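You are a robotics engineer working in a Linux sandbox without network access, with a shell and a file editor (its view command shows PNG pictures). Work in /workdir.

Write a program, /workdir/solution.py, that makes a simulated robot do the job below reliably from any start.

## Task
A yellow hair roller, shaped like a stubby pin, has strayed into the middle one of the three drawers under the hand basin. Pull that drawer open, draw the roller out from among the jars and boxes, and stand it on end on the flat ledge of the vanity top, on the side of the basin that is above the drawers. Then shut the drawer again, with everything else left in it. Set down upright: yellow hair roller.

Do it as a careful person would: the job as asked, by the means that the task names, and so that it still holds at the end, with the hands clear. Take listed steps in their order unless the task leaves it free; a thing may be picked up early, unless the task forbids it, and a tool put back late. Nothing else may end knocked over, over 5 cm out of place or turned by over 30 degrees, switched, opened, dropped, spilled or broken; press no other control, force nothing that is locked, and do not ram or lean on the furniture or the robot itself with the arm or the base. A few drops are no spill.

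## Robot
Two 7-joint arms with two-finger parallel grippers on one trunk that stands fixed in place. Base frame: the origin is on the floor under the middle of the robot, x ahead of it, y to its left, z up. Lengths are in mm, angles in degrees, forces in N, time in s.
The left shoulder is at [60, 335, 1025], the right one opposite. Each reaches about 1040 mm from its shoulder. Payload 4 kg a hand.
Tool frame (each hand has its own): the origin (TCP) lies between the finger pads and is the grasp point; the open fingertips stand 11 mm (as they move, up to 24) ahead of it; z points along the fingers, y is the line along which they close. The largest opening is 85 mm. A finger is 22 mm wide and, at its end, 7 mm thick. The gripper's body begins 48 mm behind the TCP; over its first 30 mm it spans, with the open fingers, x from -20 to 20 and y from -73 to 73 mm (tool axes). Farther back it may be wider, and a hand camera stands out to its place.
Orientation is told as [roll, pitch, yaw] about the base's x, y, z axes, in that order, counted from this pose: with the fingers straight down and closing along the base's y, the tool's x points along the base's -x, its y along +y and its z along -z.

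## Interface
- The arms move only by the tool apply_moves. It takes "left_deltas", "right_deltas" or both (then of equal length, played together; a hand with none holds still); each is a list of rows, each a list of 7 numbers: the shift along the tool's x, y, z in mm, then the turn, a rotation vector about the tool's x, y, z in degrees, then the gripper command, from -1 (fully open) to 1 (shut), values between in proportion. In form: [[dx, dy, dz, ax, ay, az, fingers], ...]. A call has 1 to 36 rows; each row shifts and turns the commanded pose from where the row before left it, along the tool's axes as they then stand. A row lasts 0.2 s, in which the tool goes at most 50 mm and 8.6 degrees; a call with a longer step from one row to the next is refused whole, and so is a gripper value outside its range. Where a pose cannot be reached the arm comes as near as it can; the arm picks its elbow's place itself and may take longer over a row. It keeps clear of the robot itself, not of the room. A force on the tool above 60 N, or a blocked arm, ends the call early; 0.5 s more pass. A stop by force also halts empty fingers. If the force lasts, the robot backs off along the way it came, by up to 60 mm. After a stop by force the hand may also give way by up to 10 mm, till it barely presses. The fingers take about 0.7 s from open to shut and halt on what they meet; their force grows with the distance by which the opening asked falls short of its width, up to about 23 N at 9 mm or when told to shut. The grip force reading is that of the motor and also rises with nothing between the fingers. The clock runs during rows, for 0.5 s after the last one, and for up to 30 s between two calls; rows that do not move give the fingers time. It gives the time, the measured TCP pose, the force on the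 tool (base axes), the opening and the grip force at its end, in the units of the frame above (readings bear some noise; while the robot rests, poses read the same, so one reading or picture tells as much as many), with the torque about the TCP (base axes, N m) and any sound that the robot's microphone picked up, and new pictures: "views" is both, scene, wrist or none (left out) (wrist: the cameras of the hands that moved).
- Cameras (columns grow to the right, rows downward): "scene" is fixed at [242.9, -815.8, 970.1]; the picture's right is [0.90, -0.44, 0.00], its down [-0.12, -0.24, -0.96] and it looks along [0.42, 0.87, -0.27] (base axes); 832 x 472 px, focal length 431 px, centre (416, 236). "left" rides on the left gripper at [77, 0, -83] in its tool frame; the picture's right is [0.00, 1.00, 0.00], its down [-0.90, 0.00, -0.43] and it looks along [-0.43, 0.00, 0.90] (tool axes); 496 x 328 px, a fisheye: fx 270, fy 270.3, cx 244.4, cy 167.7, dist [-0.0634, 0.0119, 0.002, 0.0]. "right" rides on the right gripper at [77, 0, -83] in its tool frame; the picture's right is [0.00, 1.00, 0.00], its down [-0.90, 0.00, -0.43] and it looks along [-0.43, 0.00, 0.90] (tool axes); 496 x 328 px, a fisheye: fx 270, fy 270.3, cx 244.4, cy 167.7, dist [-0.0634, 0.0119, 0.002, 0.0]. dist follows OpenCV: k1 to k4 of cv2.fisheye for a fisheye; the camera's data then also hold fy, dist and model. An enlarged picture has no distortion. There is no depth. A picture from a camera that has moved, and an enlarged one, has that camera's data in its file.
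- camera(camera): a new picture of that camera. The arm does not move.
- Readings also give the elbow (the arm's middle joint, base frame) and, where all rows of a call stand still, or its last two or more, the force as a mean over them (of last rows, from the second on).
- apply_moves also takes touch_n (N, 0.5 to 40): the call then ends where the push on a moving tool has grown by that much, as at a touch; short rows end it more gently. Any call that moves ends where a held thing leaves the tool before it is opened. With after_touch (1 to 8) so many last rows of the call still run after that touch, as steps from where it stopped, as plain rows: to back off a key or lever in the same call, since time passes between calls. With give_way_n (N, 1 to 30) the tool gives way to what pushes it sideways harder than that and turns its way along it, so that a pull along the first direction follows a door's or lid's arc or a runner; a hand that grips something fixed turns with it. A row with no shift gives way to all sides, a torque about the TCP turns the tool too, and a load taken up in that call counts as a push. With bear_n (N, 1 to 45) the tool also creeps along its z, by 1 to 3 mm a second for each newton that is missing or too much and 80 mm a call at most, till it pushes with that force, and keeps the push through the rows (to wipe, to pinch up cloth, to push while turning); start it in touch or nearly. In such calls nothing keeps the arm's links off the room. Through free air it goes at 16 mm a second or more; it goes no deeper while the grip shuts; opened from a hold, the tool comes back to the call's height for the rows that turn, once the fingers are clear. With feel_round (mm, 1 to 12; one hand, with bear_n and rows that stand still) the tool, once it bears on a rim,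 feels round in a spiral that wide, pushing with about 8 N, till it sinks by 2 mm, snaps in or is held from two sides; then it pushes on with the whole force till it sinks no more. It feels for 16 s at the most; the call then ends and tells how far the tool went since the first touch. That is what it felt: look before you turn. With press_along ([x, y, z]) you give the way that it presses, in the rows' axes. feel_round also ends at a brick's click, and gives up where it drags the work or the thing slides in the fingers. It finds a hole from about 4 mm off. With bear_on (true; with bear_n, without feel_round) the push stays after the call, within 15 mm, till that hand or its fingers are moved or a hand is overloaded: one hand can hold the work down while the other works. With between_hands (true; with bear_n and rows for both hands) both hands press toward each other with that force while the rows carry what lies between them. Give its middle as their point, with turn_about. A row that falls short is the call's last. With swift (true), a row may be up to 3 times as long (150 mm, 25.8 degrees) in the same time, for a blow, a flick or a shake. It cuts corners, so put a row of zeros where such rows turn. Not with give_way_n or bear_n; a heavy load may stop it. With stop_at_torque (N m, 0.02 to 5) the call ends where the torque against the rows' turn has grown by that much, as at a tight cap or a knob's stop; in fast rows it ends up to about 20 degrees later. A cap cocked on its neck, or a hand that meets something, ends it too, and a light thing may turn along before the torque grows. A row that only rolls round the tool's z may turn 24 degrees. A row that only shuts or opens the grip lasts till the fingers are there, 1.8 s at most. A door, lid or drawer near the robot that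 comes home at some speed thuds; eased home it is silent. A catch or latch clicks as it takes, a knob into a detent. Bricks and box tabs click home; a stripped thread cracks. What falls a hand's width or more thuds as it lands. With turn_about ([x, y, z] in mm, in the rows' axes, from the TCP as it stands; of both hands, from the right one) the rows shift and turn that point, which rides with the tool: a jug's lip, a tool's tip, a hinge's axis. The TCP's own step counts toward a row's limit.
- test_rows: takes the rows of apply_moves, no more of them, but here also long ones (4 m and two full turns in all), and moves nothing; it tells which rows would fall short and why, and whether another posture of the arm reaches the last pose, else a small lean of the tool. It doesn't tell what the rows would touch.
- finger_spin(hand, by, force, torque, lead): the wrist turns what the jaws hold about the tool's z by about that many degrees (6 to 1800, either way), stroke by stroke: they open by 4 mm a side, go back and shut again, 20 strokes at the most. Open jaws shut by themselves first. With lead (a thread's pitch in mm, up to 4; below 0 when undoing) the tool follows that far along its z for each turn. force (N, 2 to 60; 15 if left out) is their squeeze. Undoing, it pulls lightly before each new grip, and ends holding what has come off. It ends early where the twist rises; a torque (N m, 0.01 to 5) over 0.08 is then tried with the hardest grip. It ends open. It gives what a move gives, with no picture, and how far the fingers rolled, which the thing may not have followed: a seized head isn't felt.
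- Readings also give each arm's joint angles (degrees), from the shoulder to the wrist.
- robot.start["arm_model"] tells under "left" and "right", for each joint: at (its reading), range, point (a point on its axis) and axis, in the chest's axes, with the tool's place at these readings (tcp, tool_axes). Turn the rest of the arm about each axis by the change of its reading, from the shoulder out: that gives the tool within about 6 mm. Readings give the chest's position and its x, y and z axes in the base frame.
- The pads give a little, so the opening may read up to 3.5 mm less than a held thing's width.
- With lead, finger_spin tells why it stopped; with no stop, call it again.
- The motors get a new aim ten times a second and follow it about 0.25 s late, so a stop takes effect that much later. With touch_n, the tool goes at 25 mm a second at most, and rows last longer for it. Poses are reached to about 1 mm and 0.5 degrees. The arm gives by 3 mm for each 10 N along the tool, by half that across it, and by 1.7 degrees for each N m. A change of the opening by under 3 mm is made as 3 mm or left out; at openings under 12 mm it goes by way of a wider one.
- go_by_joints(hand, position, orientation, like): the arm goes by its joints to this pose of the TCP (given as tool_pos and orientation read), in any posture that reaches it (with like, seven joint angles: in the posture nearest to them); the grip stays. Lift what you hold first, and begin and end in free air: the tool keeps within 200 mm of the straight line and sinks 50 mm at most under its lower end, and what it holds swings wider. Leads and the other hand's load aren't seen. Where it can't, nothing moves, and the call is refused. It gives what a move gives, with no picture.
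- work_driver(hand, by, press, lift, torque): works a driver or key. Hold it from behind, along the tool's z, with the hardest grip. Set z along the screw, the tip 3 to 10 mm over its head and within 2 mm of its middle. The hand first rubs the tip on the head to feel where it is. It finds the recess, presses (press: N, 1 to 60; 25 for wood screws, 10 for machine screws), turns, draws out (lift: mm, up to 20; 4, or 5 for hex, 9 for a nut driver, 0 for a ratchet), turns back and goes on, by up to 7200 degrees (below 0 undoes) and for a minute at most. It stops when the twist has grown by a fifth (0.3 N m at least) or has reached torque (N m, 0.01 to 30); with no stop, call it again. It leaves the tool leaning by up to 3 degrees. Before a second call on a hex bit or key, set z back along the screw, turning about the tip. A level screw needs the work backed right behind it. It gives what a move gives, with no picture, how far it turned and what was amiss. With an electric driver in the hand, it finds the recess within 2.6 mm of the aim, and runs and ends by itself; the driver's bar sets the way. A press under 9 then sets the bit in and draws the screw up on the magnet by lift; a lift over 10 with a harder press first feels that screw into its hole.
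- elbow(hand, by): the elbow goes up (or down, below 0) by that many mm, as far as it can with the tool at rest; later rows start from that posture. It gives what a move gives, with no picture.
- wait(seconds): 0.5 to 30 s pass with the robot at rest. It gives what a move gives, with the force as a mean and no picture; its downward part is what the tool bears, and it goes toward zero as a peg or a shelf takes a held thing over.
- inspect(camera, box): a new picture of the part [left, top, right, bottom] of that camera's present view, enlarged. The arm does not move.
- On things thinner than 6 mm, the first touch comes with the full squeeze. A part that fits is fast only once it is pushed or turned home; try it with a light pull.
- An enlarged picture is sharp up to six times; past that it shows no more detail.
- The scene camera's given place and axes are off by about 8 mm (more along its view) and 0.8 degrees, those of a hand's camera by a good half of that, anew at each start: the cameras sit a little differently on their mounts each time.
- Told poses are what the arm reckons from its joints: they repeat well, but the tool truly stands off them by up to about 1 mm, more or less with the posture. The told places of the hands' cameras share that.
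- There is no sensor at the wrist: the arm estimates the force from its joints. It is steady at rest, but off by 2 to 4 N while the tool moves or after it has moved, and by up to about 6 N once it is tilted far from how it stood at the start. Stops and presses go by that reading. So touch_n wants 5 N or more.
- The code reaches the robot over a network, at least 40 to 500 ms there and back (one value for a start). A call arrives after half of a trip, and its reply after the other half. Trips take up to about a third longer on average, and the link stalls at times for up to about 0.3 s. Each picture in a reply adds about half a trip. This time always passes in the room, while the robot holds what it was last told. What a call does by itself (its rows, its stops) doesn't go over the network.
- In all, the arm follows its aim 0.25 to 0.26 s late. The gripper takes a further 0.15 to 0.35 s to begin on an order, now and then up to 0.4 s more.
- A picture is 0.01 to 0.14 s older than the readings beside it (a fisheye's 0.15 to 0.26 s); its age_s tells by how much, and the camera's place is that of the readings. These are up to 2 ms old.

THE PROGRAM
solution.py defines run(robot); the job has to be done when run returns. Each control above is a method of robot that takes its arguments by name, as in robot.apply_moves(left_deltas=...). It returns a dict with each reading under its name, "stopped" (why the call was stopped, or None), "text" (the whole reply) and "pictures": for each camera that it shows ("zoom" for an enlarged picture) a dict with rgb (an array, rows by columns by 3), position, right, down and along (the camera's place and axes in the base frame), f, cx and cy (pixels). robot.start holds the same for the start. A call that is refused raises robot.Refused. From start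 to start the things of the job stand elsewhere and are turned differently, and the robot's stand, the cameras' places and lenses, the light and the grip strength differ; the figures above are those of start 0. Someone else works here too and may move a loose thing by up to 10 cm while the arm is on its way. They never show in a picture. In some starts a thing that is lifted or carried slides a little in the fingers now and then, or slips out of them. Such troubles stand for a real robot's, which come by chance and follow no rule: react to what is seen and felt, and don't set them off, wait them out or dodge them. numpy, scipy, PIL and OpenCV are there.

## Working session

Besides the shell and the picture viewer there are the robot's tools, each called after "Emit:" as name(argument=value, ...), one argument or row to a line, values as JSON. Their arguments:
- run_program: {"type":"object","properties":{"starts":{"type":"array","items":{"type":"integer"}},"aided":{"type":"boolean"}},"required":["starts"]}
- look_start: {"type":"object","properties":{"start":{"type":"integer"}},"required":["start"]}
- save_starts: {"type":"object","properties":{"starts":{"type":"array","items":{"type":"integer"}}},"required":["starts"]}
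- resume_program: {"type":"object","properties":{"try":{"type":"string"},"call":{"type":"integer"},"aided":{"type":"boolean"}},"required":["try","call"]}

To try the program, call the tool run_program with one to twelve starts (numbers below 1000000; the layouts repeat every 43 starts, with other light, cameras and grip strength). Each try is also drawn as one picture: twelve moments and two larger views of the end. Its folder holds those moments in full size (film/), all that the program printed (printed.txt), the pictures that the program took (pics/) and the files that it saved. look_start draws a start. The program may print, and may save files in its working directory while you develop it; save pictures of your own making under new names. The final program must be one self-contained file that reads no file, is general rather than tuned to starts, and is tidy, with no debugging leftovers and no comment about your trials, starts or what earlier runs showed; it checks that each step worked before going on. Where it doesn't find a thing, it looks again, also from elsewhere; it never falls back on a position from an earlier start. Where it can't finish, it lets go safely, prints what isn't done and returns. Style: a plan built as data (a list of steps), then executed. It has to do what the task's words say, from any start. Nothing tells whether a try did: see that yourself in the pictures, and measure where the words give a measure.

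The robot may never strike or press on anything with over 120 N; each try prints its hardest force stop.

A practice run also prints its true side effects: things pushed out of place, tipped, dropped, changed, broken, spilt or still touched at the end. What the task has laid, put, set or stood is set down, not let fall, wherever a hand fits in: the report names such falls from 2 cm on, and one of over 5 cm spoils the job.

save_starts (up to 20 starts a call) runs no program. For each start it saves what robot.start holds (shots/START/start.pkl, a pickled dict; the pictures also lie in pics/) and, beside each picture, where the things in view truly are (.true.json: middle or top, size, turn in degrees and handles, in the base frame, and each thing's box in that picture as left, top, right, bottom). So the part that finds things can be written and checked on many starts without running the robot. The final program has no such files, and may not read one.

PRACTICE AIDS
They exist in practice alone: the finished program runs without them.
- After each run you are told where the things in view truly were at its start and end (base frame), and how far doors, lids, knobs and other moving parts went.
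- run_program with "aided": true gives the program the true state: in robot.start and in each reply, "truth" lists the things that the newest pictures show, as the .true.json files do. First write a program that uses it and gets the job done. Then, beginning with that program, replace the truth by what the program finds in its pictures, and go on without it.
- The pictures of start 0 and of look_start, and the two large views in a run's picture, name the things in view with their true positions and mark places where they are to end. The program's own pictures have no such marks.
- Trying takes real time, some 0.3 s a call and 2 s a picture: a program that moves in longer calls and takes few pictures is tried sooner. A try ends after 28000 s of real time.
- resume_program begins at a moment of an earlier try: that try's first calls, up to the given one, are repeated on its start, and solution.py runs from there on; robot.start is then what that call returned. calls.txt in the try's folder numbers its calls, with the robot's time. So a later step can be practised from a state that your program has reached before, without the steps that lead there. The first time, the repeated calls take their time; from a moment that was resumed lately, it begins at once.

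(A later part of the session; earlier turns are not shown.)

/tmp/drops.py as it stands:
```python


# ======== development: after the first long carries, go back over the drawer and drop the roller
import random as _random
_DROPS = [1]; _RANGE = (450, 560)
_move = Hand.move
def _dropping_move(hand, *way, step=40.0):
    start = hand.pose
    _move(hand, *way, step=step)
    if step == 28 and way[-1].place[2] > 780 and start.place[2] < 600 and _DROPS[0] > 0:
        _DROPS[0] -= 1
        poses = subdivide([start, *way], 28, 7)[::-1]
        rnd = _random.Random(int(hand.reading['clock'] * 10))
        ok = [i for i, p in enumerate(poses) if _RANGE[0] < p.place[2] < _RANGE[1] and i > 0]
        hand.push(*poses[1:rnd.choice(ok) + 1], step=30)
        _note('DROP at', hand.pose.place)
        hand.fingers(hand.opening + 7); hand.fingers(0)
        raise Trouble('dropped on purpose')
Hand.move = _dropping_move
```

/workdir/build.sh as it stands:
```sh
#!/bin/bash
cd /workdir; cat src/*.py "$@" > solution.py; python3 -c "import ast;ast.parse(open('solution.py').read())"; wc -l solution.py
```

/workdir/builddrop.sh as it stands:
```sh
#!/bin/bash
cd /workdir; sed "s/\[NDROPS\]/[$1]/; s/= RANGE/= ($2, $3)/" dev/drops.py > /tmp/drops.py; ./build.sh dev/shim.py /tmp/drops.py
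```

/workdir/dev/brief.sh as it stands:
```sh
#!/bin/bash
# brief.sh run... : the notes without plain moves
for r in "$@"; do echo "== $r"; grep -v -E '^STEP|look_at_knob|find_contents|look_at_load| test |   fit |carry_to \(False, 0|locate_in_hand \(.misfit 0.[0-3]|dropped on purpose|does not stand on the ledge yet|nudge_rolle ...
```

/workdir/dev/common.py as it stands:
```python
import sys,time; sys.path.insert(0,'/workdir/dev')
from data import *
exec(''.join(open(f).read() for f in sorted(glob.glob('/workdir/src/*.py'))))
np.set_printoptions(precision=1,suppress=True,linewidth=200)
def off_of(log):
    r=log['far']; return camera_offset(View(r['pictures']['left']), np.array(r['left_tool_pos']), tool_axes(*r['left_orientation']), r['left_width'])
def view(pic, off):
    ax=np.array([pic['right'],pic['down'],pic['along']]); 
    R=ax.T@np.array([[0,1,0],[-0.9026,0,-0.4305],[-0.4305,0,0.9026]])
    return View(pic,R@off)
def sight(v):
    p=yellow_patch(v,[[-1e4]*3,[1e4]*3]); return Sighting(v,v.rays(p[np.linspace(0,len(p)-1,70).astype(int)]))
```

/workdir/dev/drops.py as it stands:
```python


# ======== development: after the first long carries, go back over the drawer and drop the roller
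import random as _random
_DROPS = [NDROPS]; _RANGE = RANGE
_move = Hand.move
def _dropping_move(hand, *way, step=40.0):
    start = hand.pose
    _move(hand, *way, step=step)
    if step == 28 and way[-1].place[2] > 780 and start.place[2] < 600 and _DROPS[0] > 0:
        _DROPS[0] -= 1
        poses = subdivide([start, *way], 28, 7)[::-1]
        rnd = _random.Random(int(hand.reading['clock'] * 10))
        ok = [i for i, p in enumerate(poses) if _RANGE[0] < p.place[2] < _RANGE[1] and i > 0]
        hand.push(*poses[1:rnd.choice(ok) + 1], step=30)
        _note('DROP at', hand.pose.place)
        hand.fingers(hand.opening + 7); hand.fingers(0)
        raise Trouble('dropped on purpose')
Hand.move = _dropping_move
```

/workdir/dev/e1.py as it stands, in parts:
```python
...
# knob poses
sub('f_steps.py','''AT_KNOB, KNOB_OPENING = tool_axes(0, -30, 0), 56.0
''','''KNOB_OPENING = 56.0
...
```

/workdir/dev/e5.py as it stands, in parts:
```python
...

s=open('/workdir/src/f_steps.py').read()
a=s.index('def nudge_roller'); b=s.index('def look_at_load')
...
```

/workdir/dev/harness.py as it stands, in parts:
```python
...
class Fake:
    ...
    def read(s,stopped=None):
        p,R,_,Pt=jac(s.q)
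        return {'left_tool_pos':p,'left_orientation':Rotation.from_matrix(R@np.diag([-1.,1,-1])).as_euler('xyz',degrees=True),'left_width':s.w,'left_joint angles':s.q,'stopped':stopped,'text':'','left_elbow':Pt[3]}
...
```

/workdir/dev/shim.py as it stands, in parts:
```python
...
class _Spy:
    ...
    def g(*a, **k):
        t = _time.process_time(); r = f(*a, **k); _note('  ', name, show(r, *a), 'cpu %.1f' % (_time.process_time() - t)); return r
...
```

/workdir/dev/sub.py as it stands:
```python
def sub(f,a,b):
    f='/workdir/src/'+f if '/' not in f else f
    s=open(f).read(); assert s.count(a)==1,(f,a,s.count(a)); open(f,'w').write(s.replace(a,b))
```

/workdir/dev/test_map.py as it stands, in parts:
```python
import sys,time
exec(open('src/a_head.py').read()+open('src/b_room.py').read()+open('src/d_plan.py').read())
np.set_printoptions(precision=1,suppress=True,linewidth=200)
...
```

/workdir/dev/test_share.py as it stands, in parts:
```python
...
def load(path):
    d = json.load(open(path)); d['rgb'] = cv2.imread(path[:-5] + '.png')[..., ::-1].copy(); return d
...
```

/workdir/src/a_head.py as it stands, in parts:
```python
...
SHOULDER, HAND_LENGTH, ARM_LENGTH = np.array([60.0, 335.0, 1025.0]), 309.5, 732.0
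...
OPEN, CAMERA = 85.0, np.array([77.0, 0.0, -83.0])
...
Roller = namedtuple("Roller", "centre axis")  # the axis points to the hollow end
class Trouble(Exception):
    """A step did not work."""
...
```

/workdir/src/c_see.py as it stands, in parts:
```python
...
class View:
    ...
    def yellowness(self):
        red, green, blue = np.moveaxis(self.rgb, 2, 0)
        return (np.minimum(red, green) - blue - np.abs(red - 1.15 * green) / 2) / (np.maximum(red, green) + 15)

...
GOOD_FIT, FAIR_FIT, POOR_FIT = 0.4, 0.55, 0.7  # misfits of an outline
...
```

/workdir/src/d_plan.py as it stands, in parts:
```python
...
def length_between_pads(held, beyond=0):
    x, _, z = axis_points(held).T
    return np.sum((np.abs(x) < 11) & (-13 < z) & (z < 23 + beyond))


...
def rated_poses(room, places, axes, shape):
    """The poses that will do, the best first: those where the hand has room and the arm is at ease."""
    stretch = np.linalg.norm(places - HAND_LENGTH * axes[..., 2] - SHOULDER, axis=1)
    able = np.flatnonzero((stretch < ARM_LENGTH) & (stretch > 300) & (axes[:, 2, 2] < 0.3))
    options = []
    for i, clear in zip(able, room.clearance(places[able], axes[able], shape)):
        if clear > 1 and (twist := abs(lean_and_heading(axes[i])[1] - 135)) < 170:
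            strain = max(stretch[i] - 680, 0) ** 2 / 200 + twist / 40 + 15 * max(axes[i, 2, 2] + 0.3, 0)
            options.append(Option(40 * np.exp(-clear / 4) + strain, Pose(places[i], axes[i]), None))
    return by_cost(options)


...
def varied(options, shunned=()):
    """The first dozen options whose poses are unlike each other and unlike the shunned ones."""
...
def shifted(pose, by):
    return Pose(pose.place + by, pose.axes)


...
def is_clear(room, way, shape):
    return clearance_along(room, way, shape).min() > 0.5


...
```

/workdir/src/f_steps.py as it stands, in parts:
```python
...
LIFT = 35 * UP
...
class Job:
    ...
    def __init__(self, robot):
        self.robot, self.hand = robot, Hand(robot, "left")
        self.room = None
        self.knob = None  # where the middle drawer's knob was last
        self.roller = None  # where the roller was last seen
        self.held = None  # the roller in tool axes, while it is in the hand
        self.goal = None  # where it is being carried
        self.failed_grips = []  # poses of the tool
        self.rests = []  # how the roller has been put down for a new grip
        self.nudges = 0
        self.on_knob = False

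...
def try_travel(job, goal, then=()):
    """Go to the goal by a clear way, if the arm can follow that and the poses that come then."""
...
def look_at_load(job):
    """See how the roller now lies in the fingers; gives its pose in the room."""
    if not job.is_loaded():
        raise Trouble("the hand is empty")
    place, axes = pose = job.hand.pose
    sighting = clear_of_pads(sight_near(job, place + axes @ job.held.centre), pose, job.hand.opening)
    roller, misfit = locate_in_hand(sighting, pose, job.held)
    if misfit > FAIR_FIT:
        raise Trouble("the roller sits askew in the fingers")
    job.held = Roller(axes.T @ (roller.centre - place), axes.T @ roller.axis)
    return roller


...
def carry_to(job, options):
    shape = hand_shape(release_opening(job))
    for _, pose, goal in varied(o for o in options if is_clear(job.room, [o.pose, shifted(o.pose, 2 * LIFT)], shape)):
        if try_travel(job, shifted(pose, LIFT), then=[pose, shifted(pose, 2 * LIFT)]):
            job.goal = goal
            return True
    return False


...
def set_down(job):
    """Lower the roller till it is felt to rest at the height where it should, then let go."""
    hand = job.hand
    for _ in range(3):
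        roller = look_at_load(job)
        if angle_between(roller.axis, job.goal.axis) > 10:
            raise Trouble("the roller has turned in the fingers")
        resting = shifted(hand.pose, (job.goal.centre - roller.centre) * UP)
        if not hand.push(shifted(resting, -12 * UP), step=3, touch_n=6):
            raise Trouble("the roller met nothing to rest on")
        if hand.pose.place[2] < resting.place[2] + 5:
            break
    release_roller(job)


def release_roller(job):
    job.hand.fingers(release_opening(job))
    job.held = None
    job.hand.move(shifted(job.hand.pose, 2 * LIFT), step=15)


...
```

View /workdir/runs/037_start47/film.png

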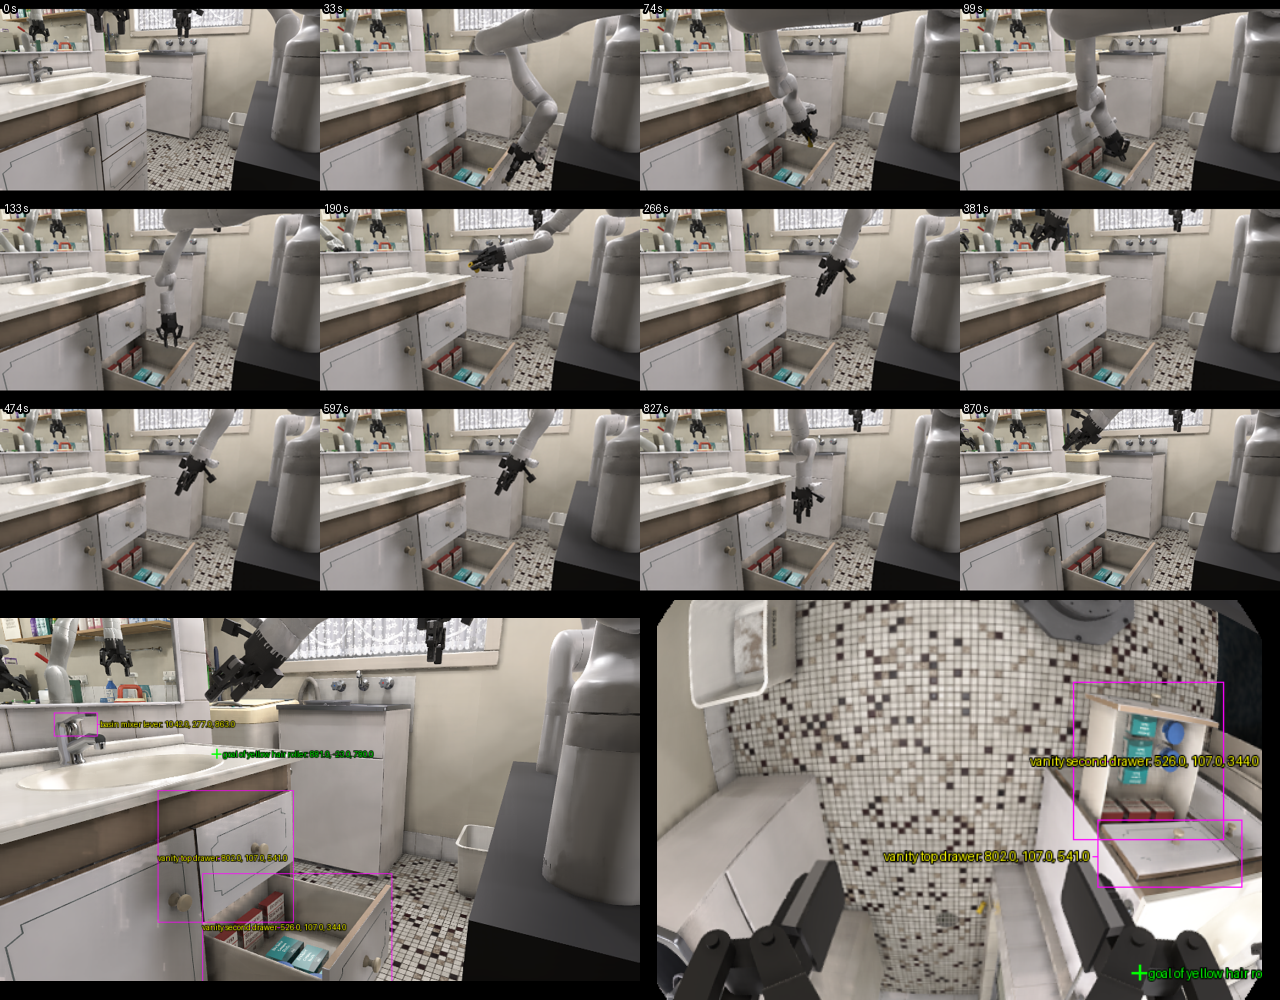

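```bash
cd /workdir; python3 - <<'EOF'
import cv2,numpy as np
src=''.join(open(f'src/{f}.py').read() for f in('a_head','b_room','c_see')); g={}; exec(src,g)
import json
ims=[];ms=[]
for n in ('162_left','171_left','172_zoom'):
    d=json.load(open(f'runs/037_start47/pics/{n}.json')); im=cv2.imread(f'runs/037_start47/pics/{n}.png'); d['rgb']=im[...,::-1]
    y=g['View'](d).yellowness()
    ims.append(cv2.resize(im,(int(im.shape[1]*300/im.shape[0]),300))); ms.append(cv2.resize(cv2.applyColorMap((np.clip(y,0,.6)*425).astype(np.uint8),cv2.COLORMAP_JET),ims[-1].shape[1::-1]))
    print(n,np.median(y[y>.28]),(y>.28).sum())
cv2.imwrite('dev/out.png',np.vstack([np.hstack(ims),np.hstack(ms)]))
EOF
grep -n "limit\|blocked" runs/037_start47/notes.txt | cut -c1-260; awk '/heard: thud, thud/{f=1} f' runs/037_start47/notes.txt | grep -B3 -m1 "limit\|60 N\|exceed" | cut -c1-200
```

```text
162_left nan 0
171_left 0.35951784 211
172_zoom 0.40774655 12302
81:    99 apply 1 t 141.0 [473.2, 27.3, 340.2] [-0.1, 0.1, 170.3] F [2.9, 0.6, 4.7] w 1.9 J [ 36 100  -1  61   4  18 -29] stopped in row 1 (left hand): the force on the tool passed its limit at 60 N (the readings are from after the stop); the commanded pose is
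numpy/_core/fromnumeric.py:3860: RuntimeWarning: Mean of empty slice.
  return _methods._mean(a, axis=axis, dtype=dtype,
numpy/_core/_methods.py:144: RuntimeWarning: invalid value encountered in divide
  ret = ret.dtype.type(ret / rcount)
```

View /workdir/dev/out.png

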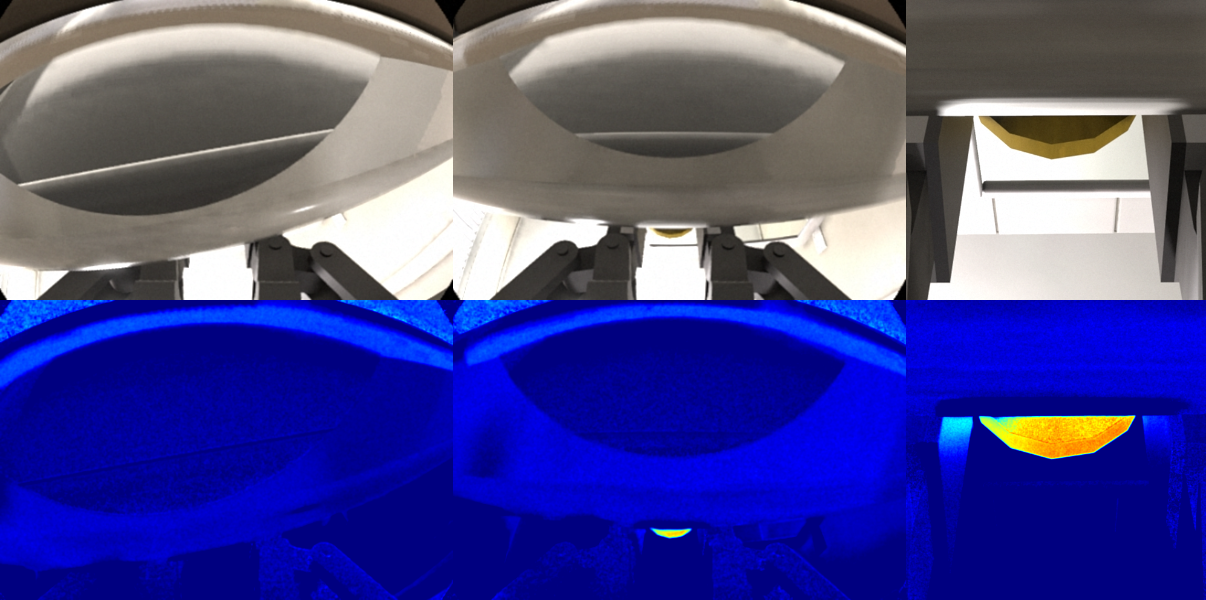

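```bash
cd /workdir; for r in 46 53 57; do echo "== $r"; grep -E "SHALLOW|look_at_load|FAILED" runs/037_start$r/notes.txt | sed "s/; the commanded.*//; s/cpu.*//; s/'//g; s/  */ /g; s/look_at_load.*held,/held/; s/, TRUE.*//" | cut -c1-110; done; grep -B5 "passed its limit" runs/037_start47/notes.txt | sed "s/J \[[^]]*\]//; s/cpu.*//; s/  */ /g" | cut -c1-130
cat > /tmp/e.py <<'EOF'
import sys,re; sys.path.insert(0,'/workdir/dev')
from sub import sub
sub('d_plan.py','''    able = np.flatnonzero((stretch < ARM_LENGTH) & (stretch > 300) & (axes[:, 2, 2] < 0.3))
''','''    sees = axes[:, 2] @ CAMERA > -25  # from lower down, the top's edge would hide the fingers from the camera
    able = np.flatnonzero((stretch < ARM_LENGTH) & (stretch > 300) & (axes[:, 2, 2] < 0.3) & sees)
''')
f='/workdir/src/f_steps.py'; s=open(f).read().replace('failed_grips','shunned'); open(f,'w').write(s)
sub('f_steps.py','''self.shunned = []  # poses of the tool''','''self.shunned = []  # poses of the tool from which gripping or setting down has failed''')
sub('f_steps.py','''    if misfit > FAIR_FIT:
        raise Trouble("the roller sits askew in the fingers")
    job.held = Roller(axes.T @ (roller.centre - place), axes.T @ roller.axis)
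''','''    held = roller and Roller(axes.T @ (roller.centre - place), axes.T @ roller.axis)
    if misfit > FAIR_FIT or not length_between_pads(held, beyond=8):
        raise Trouble("the roller is not seen to lie between the pads")
    job.held = held
''')
sub('f_steps.py','''    for _, pose, goal in varied(o for o in options if is_clear(job.room, [o.pose, shifted(o.pose, 2 * LIFT)], shape)):
        if try_travel(job, shifted(pose, LIFT), then=[pose, shifted(pose, 2 * LIFT)]):
            job.goal = goal
''','''    free = (option for option in options if is_clear(job.room, [option.pose, shifted(option.pose, 2 * LIFT)], shape))
    for _, pose, goal in varied(free, job.shunned):
        if try_travel(job, shifted(pose, LIFT), then=[pose, shifted(pose, 2 * LIFT)]):
            job.goal = goal
            job.shunned.append(pose)  # till it has proved good
''')
sub('f_steps.py','''            break
    release_roller(job)
''','''            break
    job.shunned.pop()
    release_roller(job)
''')
EOF
python3 /tmp/e.py; grep -ln failed_grips dev/*.py; sed -i 's/failed_grips/shunned/g' dev/*.py
```

```text
== 46
 held c[-1.2 -0. 18. ] a[ 50 0 -87]
FAILED carry it to the ledge : dropped on purpose
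FAILED grasp the roller : the roller does not look as it did
FAILED grasp the roller : there was no room for the fingers round the roller
SHALLOW by 8.0
FAILED grasp the roller : the fingers did not get round the roller
 held c[ 6.5 0. 21.4] a[100 0 -2]
 held c[ 5.9 0. 21.9] a[100 0 -2]
== 53
 held c[-1.2 0. 13.9] a[ 49 0 -87]
FAILED carry it to the ledge : dropped on purpose
SHALLOW by 15.267949192431123
 held c[-2. 0. 30.3] a[ 50 0 -87]
 held c[-1.7 0. 30.5] a[ 50 0 -87]
== 57
 held c[-0.4 0. 14.2] a[ 59 0 -81]
FAILED carry it to the ledge : stopped in row 17 (left hand): the held thing left the tool
SHALLOW by 10.0
FAILED grasp the roller : the fingers did not get round the roller
 held c[-2.2 0. 21.5] a[ 95 0 -30]
 held c[-1.7 0. 19.6] a[ 94 0 -33]
FAILED check that it stands : the roller does not stand on the ledge yet
 held c[-2.5 0. 20.9] a[ 92 0 -39]
FAILED carry it to the ledge : dropped on purpose
 held c[ 2.6 -0. 21. ] a[-97 0 -24]
 held c[ 4.8 -0. 27.1] a[-97 0 -26]
 hover_over_roller ('hold', 'c[-6. 0. 19.] a[-100 0 0]', 'open 36 cost 11.1', 'clear', array([4.3])) 
 fit c[463.3 30.5 303.8] a[-99 16 0] shift [-1.9 1.3 0. ] misfit 0.27 TRUE ([464.0, 29.0, 303.0], 'tilt', 90, 'yaw', 81.0)
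SHALLOW by 12.0
 97 apply 1 t 136.4 [468.0, 29.9, 389.2] [-0.2, -0.2, 170.7] F [1.3, -1.8, 1.9] w 36.5 
 98 apply 14 t 139.8 [469.5, 29.2, 335.4] [-0.1, -0.1, 170.3] F [2.0, -2.2, 1.2] w 36.5 
 99 apply 1 t 141.0 [473.2, 27.3, 340.2] [-0.1, 0.1, 170.3] F [2.9, 0.6, 4.7] w 1.9 stopped in row 1 (left hand): the force on the
dev/e10.py
dev/e13.py
dev/e5.py
dev/e8.py
```

```bash
cd /workdir; ./builddrop.sh 4 450 700
```

```text
1293 solution.py
```

Emit:
run_program(
  starts=[47,53,58,61],
  aided=true,
)

```text
start 47: the program ran to its end; ended at 705 s after 457 calls; force stops 0; side effects: yellow hair roller was dropped, not set down; picture: runs/038_start47/film.png
truly, at the start (base frame, mm): vanity second drawer middle [813.0, 107.0, 344.0], slid to 0.0 (shut 0.0, open 288.0); vanity top top [881.0, -23.0, 780.0], turned -90.0 degrees
truly, at the end (base frame, mm): vanity second drawer middle [813.0, 107.0, 344.0], slid to 0.0 (shut 0.0, open 288.0); yellow hair roller middle [756.0, -12.0, 808.0], turned -97.0 degrees; vanity top top [881.0, -23.0, 780.0], turned -90.0 degrees; vanity top drawer middle [802.0, 107.0, 541.0], slid to 0.0 (shut 0.0, open 288.0); vanity door middle [682.0, 459.0, 372.0], turned to 0.0 degrees (shut 0.0, open 92.0)
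truly, parts that move: vanity second drawer slides from 0 (shut) to 288 (open) mm: 0 at the start, 0 to 288 on the way, 0 at the end; vanity top drawer slides from 0 (shut) to 288 (open) mm: 0 at the start, 0 to 0 on the way, 0 at the end; brown hair clip jaw turns from 0 (shut) to 40 (open) degrees: -0 at the start, -0 to -0 on the way, -0 at the end; vanity door turns from 0 (shut) to 92 (open) degrees: 0 at the start, 0 to 0 on the way, 0 at the end; vanity lowest drawer slides from 0 (shut) to 288 (open) mm: 0 at the start, 0 to 0 on the way, 0 at the end; basin mixer lever turns from 0 (shut) to 26 (open) degrees: -0 at the start, -0 to -0 on the way, -0 at the end
Could not carry it to the ledge: dropped on purpose.
Could not grasp the roller: there was no room for the fingers round the roller.
Could not check that it stands: the roller does not stand on the ledge yet.
Could not check that it stands: the roller does not stand on the ledge yet.
Could not check that it stands: the roller does not stand on the ledge yet.
Could not check that it stands: the roller does not stand on the ledge yet.
Could not carry it to the ledge: dropped on purpose.
Could not check that it stands: the roller does not stand on the ledge yet.
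Could not check that it stands: the roller does not stand on the ledge yet.
Could not carry it to the ledge: dropped on purpose.
Could not carry it to the ledge: dropped on purpose.
The roller stands on the ledge and the drawer is shut.

start 53: the program ran to its end; ended at 520 s after 284 calls; force stops 0; side effects: yellow hair roller was dropped, not set down; picture: runs/038_start53/film.png
truly, at the start (base frame, mm): vanity second drawer middle [813.0, 57.0, 344.0], slid to 0.0 (shut 0.0, open 288.0); vanity top top [881.0, -73.0, 780.0], turned -90.0 degrees
truly, at the end (base frame, mm): vanity second drawer middle [813.0, 57.0, 344.0], slid to 0.0 (shut 0.0, open 288.0); yellow hair roller middle [755.0, -64.0, 808.0], turned 158.0 degrees; vanity top top [881.0, -73.0, 780.0], turned -90.0 degrees; vanity top drawer middle [802.0, 57.0, 541.0], slid to 0.0 (shut 0.0, open 288.0); vanity door middle [682.0, 409.0, 372.0], turned to 0.0 degrees (shut 0.0, open 92.0)
truly, parts that move: vanity second drawer slides from 0 (shut) to 288 (open) mm: 0 at the start, 0 to 288 on the way, 0 at the end; vanity top drawer slides from 0 (shut) to 288 (open) mm: 0 at the start, 0 to 0 on the way, 0 at the end; vanity door turns from 0 (shut) to 92 (open) degrees: 0 at the start, 0 to 0 on the way, 0 at the end; vanity lowest drawer slides from 0 (shut) to 288 (open) mm: 0 at the start, 0 to 0 on the way, 0 at the end; basin mixer lever turns from 0 (shut) to 26 (open) degrees: -0 at the start, -0 to -0 on the way, -0 at the end
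Could not carry it to the ledge: dropped on purpose.
Could not grasp the roller: there was no room for the fingers round the roller.
Could not carry it to the ledge: dropped on purpose.
Could not grasp the roller: there was no room for the fingers round the roller.
Could not carry it to the ledge: dropped on purpose.
Could not grasp the roller: there was no room for the fingers round the roller.
Could not carry it to the ledge: dropped on purpose.
The roller stands on the ledge and the drawer is shut.

start 58: the program ran to its end; ended at 179 s after 109 calls; force stops 0; side effects: none; picture: runs/038_start58/film.png
truly, at the start (base frame, mm): vanity second drawer middle [913.0, 57.0, 344.0], slid to 0.0 (shut 0.0, open 288.0); vanity top top [981.0, -73.0, 780.0], turned -90.0 degrees
truly, at the end (base frame, mm): vanity second drawer middle [913.0, 57.0, 344.0], slid to 0.0 (shut 0.0, open 288.0); yellow hair roller middle [852.0, -63.0, 808.0], turned -140.0 degrees; vanity top top [981.0, -73.0, 780.0], turned -90.0 degrees; vanity top drawer middle [902.0, 57.0, 541.0], slid to 0.0 (shut 0.0, open 288.0); vanity door middle [782.0, 409.0, 372.0], turned to 0.0 degrees (shut 0.0, open 92.0)
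truly, parts that move: vanity second drawer slides from 0 (shut) to 288 (open) mm: 0 at the start, 0 to 288 on the way, 0 at the end; vanity top drawer slides from 0 (shut) to 288 (open) mm: 0 at the start, 0 to 0 on the way, 0 at the end; vanity door turns from 0 (shut) to 92 (open) degrees: 0 at the start, 0 to 0 on the way, 0 at the end; vanity lowest drawer slides from 0 (shut) to 288 (open) mm: 0 at the start, 0 to 0 on the way, 0 at the end; basin mixer lever turns from 0 (shut) to 26 (open) degrees: -0 at the start, -0 to -0 on the way, -0 at the end
Could not carry it to the ledge: stopped in row 30 (left hand): the held thing left the tool; the commanded pose is now the measured one.
Could not return to the drawer: it found no way there; nothing moved.
The roller stands on the ledge and the drawer is shut.

start 61: the program ran to its end; ended at 733 s after 497 calls; force stops 0; side effects: yellow hair roller was dropped, not set down; picture: runs/038_start61/film.png
truly, at the start (base frame, mm): vanity second drawer middle [813.0, 57.0, 344.0], slid to 0.0 (shut 0.0, open 288.0); vanity top top [881.0, -73.0, 780.0], turned -90.0 degrees
truly, at the end (base frame, mm): vanity second drawer middle [813.0, 57.0, 344.0], slid to 0.0 (shut 0.0, open 288.0); yellow hair roller middle [715.0, -59.0, 808.0], turned -112.0 degrees; vanity top top [881.0, -73.0, 780.0], turned -90.0 degrees; vanity top drawer middle [802.0, 57.0, 541.0], slid to 0.0 (shut 0.0, open 288.0); vanity door middle [682.0, 409.0, 372.0], turned to 0.0 degrees (shut 0.0, open 92.0)
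truly, parts that move: vanity second drawer slides from 0 (shut) to 288 (open) mm: 0 at the start, 0 to 288 on the way, 0 at the end; vanity top drawer slides from 0 (shut) to 288 (open) mm: 0 at the start, 0 to 0 on the way, 0 at the end; vanity door turns from 0 (shut) to 92 (open) degrees: 0 at the start, 0 to 0 on the way, 0 at the end; vanity lowest drawer slides from 0 (shut) to 288 (open) mm: 0 at the start, 0 to 0 on the way, 0 at the end; basin mixer lever turns from 0 (shut) to 26 (open) degrees: -0 at the start, -0 to -0 on the way, -0 at the end
Could not find the middle drawer: it found no way there; nothing moved.
Could not carry it to the ledge: dropped on purpose.
Could not grasp the roller: there was no room for the fingers round the roller.
Could not check that it stands: the roller does not stand on the ledge yet.
Could not check that it stands: the roller does not stand on the ledge yet.
Could not check that it stands: the roller does not stand on the ledge yet.
Could not carry it to the ledge: dropped on purpose.
Could not check that it stands: the roller does not stand on the ledge yet.
Could not carry it to the ledge: dropped on purpose.
Could not check that it stands: the roller does not stand on the ledge yet.
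Could not check that it stands: the roller does not stand on the ledge yet.
Could not carry it to the ledge: dropped on purpose.
Could not check that it stands: the roller does not stand on the ledge yet.
The roller stands on the ledge and the drawer is shut.
```

```bash
cd /workdir; W=120 dev/brief.sh 038_start47 038_start61 | grep -v look_at_end | sed 's/, clear.*//; s/rel, //'; grep -B2 "found no way" runs/038_start58/notes.txt runs/038_start61/notes.txt | sed 's/F \[[^]]*\]//; s/runs.038_//; s/notes.txt//' | cut -c1-150
```

```text
== 038_start47
 loc a[ 0 0 100], [119, -77, -52], 0.23, 3 t0
 hold c[-5. 0. 16] a[ 50 0 -87], open 48 cost 3
DROP at [483 37 495]
 loc a[-98 20 0], [80, -60, -67], 0.39, 3 t90
FAILED grasp the roller : NUDGE
 loc a[-98 18 0], [106, -79, -67], 0.35, 3 t90
 hold c[-6. 0. 15.] a[-100 0 0], open 36 cost 10
 hold c[-6. 0. 19.] a[-100 0 0], open 36 cost 11
 to c[503 8 303] a[-50 -87 0] [-4., -7., 0.], head 240)) 
 loc a[51 86 0], [145, -98, -67], 0.31, 3 t90
 hold c[ 1 0. 18] a[-97 0 26], open 48 cost 6
 to c[503 8 303] a[ 0 -100 0] [-15., -0., 0.], head 270)) 
 loc a[ 1 100 0], [143, -98, -67], 0.32, 3 t90
 hold c[-1 0. 18. ] a[87 0 50], open 48 cost 7
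 to c[503 8 303] a[ 50 -87 0] [-26., -15., 0.], head 120)) 
 loc a[-50 87 0], [142, -99, -67], 0.33, 3 t90
 hold c[-6. 0. 19.] a[-100 0 0], open 48 cost 8
 to c[503 8 303] a[ 87 -50 0] [-6., 5., 0.], head -30)) 
 loc a[-86 51 0], [141, -97, -67], 0.31, 3 t90
 hold c[ 6. 0. 19.] a[100 0 0], open 48 cost 8
 hold c[ 6. 0. 19.] a[100 0 0], open 48 cost 8
DROP at [497 16 520]
 loc a[-88 47 0], [130, -112, -67], 0.30, 3 t90
 hold c[ 0. 0. 19.] a[ 0 100 0], open 77 cost 7
 to c[503 8 303] a[-100 0 0] [-30., -0., 0.], head 90)) 
 loc a[100 0 0], [142, -100, -67], 0.31, 3 t90
 hold c[ 0. 0. 12.] a[ 0 -100 0], open 77 cost 4
 to c[503 8 303] a[87 50 0] [-19., -11., 0.], head 120)) 
 loc a[87 50 0], [142, -97, -67], 0.34, 3 t90
 hold c[-1 -0 19] a[ 90 37 -24], open 62 cost 22
 hold c[-1 -0 19] a[ 90 37 -24], open 62 cost 22
DROP at [506 17 493]
 loc a[82 58 0], [169, -124, -67], 0.37, 3 t90
 hold c[-16 -3 19. ] a[98 19 0], open 42 cost 22
 locate_in_hand (0.49, c[530 -16 338] a[68 73 2] t90
DROP at [503 8 653. ]
 loc a[ 11 -51 85], [147, -126, -50], 0.26, 3 t32
 hold c[-1 0. 16. ] a[ 87 0 -50], open 48 cost 4
 to c[756 -13 808] a[ 0 0 100] [-42., -42., 0.], head 135)) 
 loc a[ 0 0 100], [394, -117, 438], 0.30, 2 t0
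== 038_start61
FAILED find the middle drawer : it found no way there; nothing moved
 loc a[ 0 0 100], [115, -115, -52], 0.21, 3 t0
 hold c[-1. 0. 16] a[ 50 0 -87], open 48 cost 2
DROP at [496. -40 679]
 loc a[-85 52 0], [88, -96, -67], 0.34, 3 t90
FAILED grasp the roller : NUDGE
 loc a[-86 50 0], [107, -102, -67], 0.35, 3 t90
 hold c[ 0. 0. 19.] a[ 0 100 0], open 65 cost 10
 to c[496 -40 303] a[-100 0 0] [-22., -0., 0.], head 90)) 
 loc a[-100 0 0], [142, -96, -67], 0.36, 3 t90
 hold c[ 0. 0. 12.] a[ 0 -100 0], open 77 cost 4
 to c[496 -40 303] a[100 0 0] [-30., -0., 0.], head 90)) 
 loc a[-100 0 0], [142, -97, -67], 0.39, 3 t90
 hold c[ 0. 0. 12.] a[ 0 100 0], open 77 cost 4
 hold c[ 0. 0. 12.] a[ 0 100 0], open 77 cost 4
 to c[496 -40 303] a[ 87 -50 0] [-6., 4., 0.], head 240)) 
 loc a[-87 50 0], [142, -94, -67], 0.37, 3 t90
 hold c[-2. 0. 19.] a[100 0 0], open 48 cost 6
DROP at [496 -41 521. ]
 loc a[-87 49 0], [138, -102, -67], 0.36, 3 t90
 hold c[ 0. 0. 19.] a[ 0 100 0], open 77 cost 7
 to c[496 -40 303] a[-87 50 0] [-19., 11., 0.], head 60)) 
 loc a[-87 50 0], [142, -95, -67], 0.37, 3 t90
 hold c[-2. 0. 19.] a[100 0 0], open 48 cost 6
DROP at [496 -40 595]
 loc a[-98 21 0], [146, -107, -67], 0.34, 3 t90
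 hold c[ 0. 0. 12.] a[ 0 -100 0], open 77 cost 4
 to c[496 -40 303] a[-100 0 0] [-15., 0., 0.], head 270)) 
 loc a[-100 0 0], [140, -94, -67], 0.37, 3 t90
 hold c[ 0. 0. 12.] a[ 0 -100 0], open 77 cost 4
 locate_in_hand (0.40, c[497 -39 335] a[-100 0 0] t90
 to c[496 -40 303] a[100 0 0] [-30., 0., 0.], head 90)) 
 loc a[-100 0 0], [138, -92, -67], 0.39, 3 t90
 hold c[-2. 0. 19.] a[100 0 0], open 36 cost 9
DROP at [495 -41 630. ]
 loc a[99 15 0], [154, -102, -67], 0.35, 3 t90
 hold c[ 0. 0. 12.] a[ 0 100 0], open 77 cost 4
 to c[496 -40 303] a[ 87 -50 0] [-6., 4., 0.], head 240)) 
 loc a[-87 50 0], [142, -93, -67], 0.37, 3 t90
 hold c[-2. 0. 19.] a[100 0 0], open 48 cost 6
 to c[716 -62 808] a[ 0 0 100] [-11., -88., 0.], head 173)) 
 loc a[ 0 0 100], [358, -116, 438], 0.32, 2 t0
start58/-    86 apply 32 t 138.9 [420.6, 62.3, 759.0] [0.1, -25.0, -0.4]  w 84.8 J [ 83  51  50 126  84 -17  42] 
start58/-    87 apply 1 t 140.1 [419.4, 59.6, 760.0] [0.0, -24.9, -0.1]  w 84.8 J [ 84  50  49 126  85 -16  41] 
start58/:FAILED return to the drawer : it found no way there; nothing moved
--
start61/-    1 apply 0 t 2.2 [433.7, 152.9, 1061.1] [0.1, 0.1, -0.1]  w 85.1 J [  0  18 -35  86  10  80 145] 
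start61/-STEP find the middle drawer
start61/:FAILED find the middle drawer : it found no way there; nothing moved
```

```bash
cd /workdir; awk '/DROP at/{n++} n==1' runs/038_start47/notes.txt | grep -E "hover_over|look_at_load|carry_to| test " | sed "s/'//g; s/cpu.*//; s/look_at_load.*held,/held/; s/, TRUE.*//; s/array//g; s/  */ /g; s/hover_over_roller//; s/, lean.*//" | cut -c1-125 | uniq | head -44; sed -n 1,200p dev/harness2.py | head -70
```

```text
  (hold, c[-6. 0. 15.] a[-100 0 0], open 36 cost 10.1, clear, ([2.7])) 
  (hold, c[-6. 0. 19.] a[-100 0 0], open 36 cost 11.1, clear, ([4.3])) 
 held c[-5.5 0. 22.1] a[-100 0 -1]
 carry_to (False, 0, False) 
 carry_to (True, 15, (c[503.9 8.5 303.8] a[-50 -87 0]
 held c[-4.8 -0. 21. ] a[-100 0 -1]
 held c[-5.4 -0. 21.6] a[-100 0 -1]
  (hold, c[ 1.9 0. 18.5] a[-97 0 26], open 48 cost 6.8, clear, ([14.9])) 
 held c[ 0.4 0. 20.9] a[-97 0 26]
 carry_to (False, 0, False) 
 carry_to (True, 5, (c[503.9 8.5 303.8] a[ 0 -100 0]
 held c[ 0.3 0. 20.3] a[-96 0 27]
  (hold, c[-1.7 0. 18. ] a[87 0 50], open 48 cost 7.2, clear, ([16.2])) 
 held c[-3.6 -0. 20.6] a[87 0 50]
 carry_to (False, 0, False) 
 carry_to (True, 1, (c[503.9 8.5 303.8] a[ 50 -87 0]
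 held c[-2.7 -0. 20.4] a[87 0 49]
  (hold, c[-6. 0. 19.] a[-100 0 0], open 48 cost 8.1, clear, ([10.8])) 
 held c[-5.9 -0. 21.9] a[-100 0 -2]
 carry_to (False, 0, False) 
 carry_to (True, 6, (c[503.9 8.5 303.8] a[ 87 -50 0]
 held c[-5.8 0. 21.9] a[-100 0 -2]
  (hold, c[ 6. 0. 19.] a[100 0 0], open 48 cost 8.1, clear, ([3.7])) 
  (hold, c[ 6. 0. 19.] a[100 0 0], open 48 cost 8.1, clear, ([4.5])) 
 held c[ 7.5 0. 20.3] a[100 0 -2]
"""Offline: hard resting states (walls, corners, leaning, carton tops, ledge)."""
from harness import *
def rim(r):
    ring=turn(r.axis,np.arange(0,360,22.5))@across_axis(r.axis)[0]
    return np.vstack([r.centre+s*r.axis+rad*ring for s,rad in ((-28.5,13.8),(-24,13.8),(24,13.8),(28.5,13.8),(-12,11.3),(0,11.3),(12,11.3))])
def slide(room,r,d):
    for _ in range(200):
        n=Roller(r.centre+d,r.axis)
        if room.distance(rim(n)).min()<0.5: return r
        r=n
    return None
def state(kind,room,rg):
    while True:
        yaw=rg.uniform(0,360); d=turn(UP,yaw)@X; o=room.open_knob
        p=o+[np.clip(rg.normal(130,40),80,250),rg.uniform(-115,-85),-81]
        if kind=='lean':
            t=np.radians(rg.uniform(28,70)); r=Roller(p+(28.5*np.cos(t)+13.8*np.sin(t))*UP,np.cos(t)*UP+np.sin(t)*d)
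            r=slide(room,r,d)
            if r is None or r.centre[0]>o[0]+270 or room.distance(rim(r)[:32]).min()<4: continue
            if rg.random()<0.3: r=Roller(r.centre,-r.axis)
        elif kind=='wall':
            r=slide(room,Roller(p+13.8*UP,d),turn(UP,rg.choice([90,180,270]))@X)
        elif kind=='corner':
            r=Roller(p+13.8*UP,d); e=rg.choice([-1,1])
            r=slide(room,r,e*Y); r=r and slide(room,r,-X)
        elif kind=='leancorner':
            yaw=rg.uniform(185,265); d=turn(UP,yaw)@X
            t=np.radians(rg.uniform(28,70)); r=Roller(p+(28.5*np.cos(t)+13.8*np.sin(t))*UP,np.cos(t)*UP+np.sin(t)*d)
            r=slide(room,r,-Y); r=r and slide(room,r,-X)
        elif kind=='up':
            r=Roller(p+28.5*UP,UP*rg.choice([1,1,-1])); r=slide(room,r,turn(UP,rg.choice([90,180,225,270]))@X)
        elif kind=='carton':
            r=Roller(o+[rg.choice([91,164,236])+rg.uniform(-15,15),rg.uniform(-35,20),-41+13.8],d)
        elif kind=='ledge':
            r=Roller(room.knob+[rg.uniform(35,190),rg.uniform(-180,-50),409+13.8],d)
        elif kind=='inverted':
            r=Roller(room.knob+[rg.uniform(60,130),rg.uniform(-140,-100),409+28.5],-UP)
        elif kind=='basin':
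            r=Roller(room.knob+[210+rg.uniform(-20,20),160+rg.uniform(-25,25),409-122+18],d)
        if r is not None and room.distance(rim(r)).min()>-1.5: return r
KS=[(698,107),(648,57),(748,57),(698,57),(648,7),(698,7),(648,107)]
def one2(a):
    kind,seed=a; rg=np.random.default_rng(seed); k=KS[seed%7]; room=room_of(k); r=state(kind,room,rg)
    robot=Fake(room); job=Job(robot); job.room=room; job.roller=r; hand=job.hand; log=''; t=time.time()
    top=r.centre[2]>600
    head='%s %d %s %s %s '%(kind,seed,k,(r.centre-(room.knob if top else room.open_knob))[:2].astype(int),(r.axis*100).astype(int))
    def look(job):
        p,A=job.hand.pose; return Roller(p+A@job.held.centre,A@job.held.axis)
    G['look_at_load']=look
    def wipe(g,force):
        c,ax=job.roller; d=(g.place-hand.pose.place)*[0.4,0.4,0]
        if abs(ax[2])>0.05:
            n=unit(ax*[1,1,0]) if abs(ax[2])<0.97 else unit(d)
            c=np.r_[c[:2],room.support_under(c)+13.8]; ax=n
        for _ in range(40):
            if room.distance(rim(Roller(c,ax))).min()>-1: break
            c=c+unit(d)
        job.roller=Roller(c+d,ax); hand.move(g)
    hand.wipe=wipe
    for n in range(12):
        try:
            robot.hold=0
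            area,origin=(ON_TOP,room.knob) if job.roller.centre[2]>600 else (IN_DRAWER,room.open_knob)
            for place,o in area.looks[:area.views_wanted]:
                if hand.elbow_is_in(): face_drawers(job)
                try_travel(job,Pose(origin+place,tool_axes(*o))); hand.fingers(OPEN)
            if n==0 and abs(r.axis[2])<0.1:
                log+=' v' if any(try_travel(job,o.pose) for o in varied(ways_to_view(room,r))) else ' NOVIEW'
            before=job.roller; robot.hold=0
            hold,pose=hover_over_roller(job)
```

```bash
cd /workdir; sed -n 70,110p dev/harness2.py; head -12 dev/harness.py; cd dev; sed -i "s/        elif kind=='wall':/        elif kind=='free':\n            r=Roller(p+13.8*UP,d)\n        elif kind=='wall':/" harness2.py; time python3 -W ignore harness2.py free "range(28)" > /tmp/free0.txt; cut -c1-130 /tmp/free0.txt
```

```text
            hold,pose=hover_over_roller(job)
            hand.move(pose); job.held=hold.after; robot.hold=hold.width; hand.fingers(0); hand.move(shifted(pose,LIFT))
            log+=' g%d'%angle_between(hold.after.axis,-UP)+('e' if hold.width>40 else '')
            carry_roller(job); hand.move(shifted(hand.pose,-LIFT)); job.roller=job.goal
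            done=job.goal.centre[2]>700 and job.goal.axis[2]>0.9
            log+='>%s'%('UP' if done else 'st')
            release_roller(job)
            if done: log+=' OK'; break
        except Trouble as e:
            job.held=None; s=str(e)
            log+=(' n' if job.roller is not before else ' STUCK') if 'no room' in s else ' ['+s[:22]+']'
            if 'STUCK' in log: break
    return head+log+' | clear %d cpu %d'%(robot.minclear,time.time()-t)
if __name__=='__main__':
    with Pool(2) as p:
        for l in p.imap(one2,[(k,s) for k in sys.argv[1].split(',') for s in eval(sys.argv[2])]): print(l,flush=True)
"""Offline: kinematic robot, perfect sight; counts what recovery from a lying roller takes."""
import common; from follow import *
from fmap import room_of, fits
from multiprocessing import Pool
G=common.__dict__; S0=pickle.load(open('/workdir/shots/14/start.pkl','rb'))
def links(q):
    Pt=jac(q)[3]; return np.vstack([np.linspace(Pt[1],Pt[3],8)[3:],np.linspace(Pt[3],Pt[5],9)])
class Fake:
    class Refused(Exception): pass
    def __init__(s,room):
        s.room=room; s.q=np.array([27,46,-32,124,96,40,43.]); s.w=85.; s.hold=0; s.minclear=999; s.start=dict(S0,**s.read()); s.ntest=0
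    def read(s,stopped=None):
free 0 (698, 107) [ 124 -113] [-65 -75   0]  v g105>st g119>st g105>st g89>st g89>UP OK | clear 70 cpu 28
free 1 (648, 57) [ 162 -110] [-99  -7   0]  v g90e>st g89>UP OK | clear 54 cpu 11
free 2 (748, 57) [109 -90] [-7 99  0]  NOVIEW g68>UP OK | clear 80 cpu 2
free 3 (698, 57) [ 80 -90] [85 51  0]  v g75>UP OK | clear 51 cpu 2
free 4 (648, 7) [123 -85] [ 93 -35   0]  v g89>UP OK | clear 22 cpu 2
free 5 (698, 7) [ 80 -99] [ 33 -94   0]  v n n g105>st g119>st g119 [there is no way to car] g105>st g89>st g89 [there is no way t
free 6 (648, 107) [ 201 -103] [-97 -23   0]  v g90e>st g75>UP OK | clear 27 cpu 13
free 7 (698, 107) [141 -91] [-70 -70   0]  v g105>UP OK | clear 73 cpu 3
free 8 (648, 57) [  80 -105] [-46  88   0]  v n g89>UP OK | clear 47 cpu 5
free 9 (748, 57) [139 -96] [ 68 -72   0]  v g105 [there is no way to car] g105>UP OK | clear 90 cpu 3
free 10 (698, 57) [100 -90] [ 96 -27   0]  v g89>UP OK | clear 62 cpu 2
free 11 (648, 7) [184 -96] [69 72  0]  v g89>UP OK | clear 90 cpu 2
free 12 (698, 7) [ 171 -109] [ 0 99  0]  v g68>UP OK | clear 95 cpu 2
free 13 (648, 107) [ 80 -90] [ 66 -75   0]  v n g89>st g75>UP OK | clear 27 cpu 11
free 14 (698, 107) [ 90 -93] [ 48 -87   0]  v g89>st g90e>st g89>UP OK | clear 66 cpu 16
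free 15 (648, 57) [ 161 -104] [-35 -93   0]  v g105>st g119>st g105>st g89>st g89>UP OK | clear 45 cpu 31
free 16 (748, 57) [ 155 -112] [-91 -40   0]  v g90e>st g89>st g89 [there is no way to car] g89>st g105>st g119 [there is no way to
free 17 (698, 57) [143 -98] [ 56 -82   0]  v g105>st g119>st g105>st g89>st g89 [there is no way to car] g89>st g105>UP OK | clear
free 18 (648, 7) [  84 -106] [-80  59   0]  v n g90e>st g90e>st g89>UP OK | clear 47 cpu 20
free 19 (698, 7) [ 169 -106] [-87  47   0]  v g59>st g68>UP OK | clear 74 cpu 5
free 20 (648, 107) [ 178 -111] [-18  98   0]  v g68>UP OK | clear 78 cpu 1
free 21 (698, 107) [190 -93] [ 19 -98   0]  v g105>st g119>st g105>st g89>st g89>UP OK | clear 60 cpu 29
free 22 (648, 57) [  81 -112] [-66  74   0]  v n g89>UP OK | clear 39 cpu 4
free 23 (748, 57) [ 138 -111] [-34 -93   0]  v g105>st g119>st g119 [there is no way to car] g105 [there is no way to car] g119 [t
free 24 (698, 57) [143 -97] [-48  87   0]  v g75>UP OK | clear 70 cpu 3
free 25 (648, 7) [ 129 -108] [53 84  0]  v g75>UP OK | clear 92 cpu 2
free 26 (698, 7) [  80 -112] [-99   5   0]  v n n n g90e>st g90e>st g89>UP OK | clear 60 cpu 16
free 27 (648, 107) [ 161 -111] [-32 -94   0]  v g105>st g119>st g89>st g105 [there is no way to car] g105 [there is no way to car]
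real	3m28.692s
user	6m12.813s
sys	0m0.436s
```

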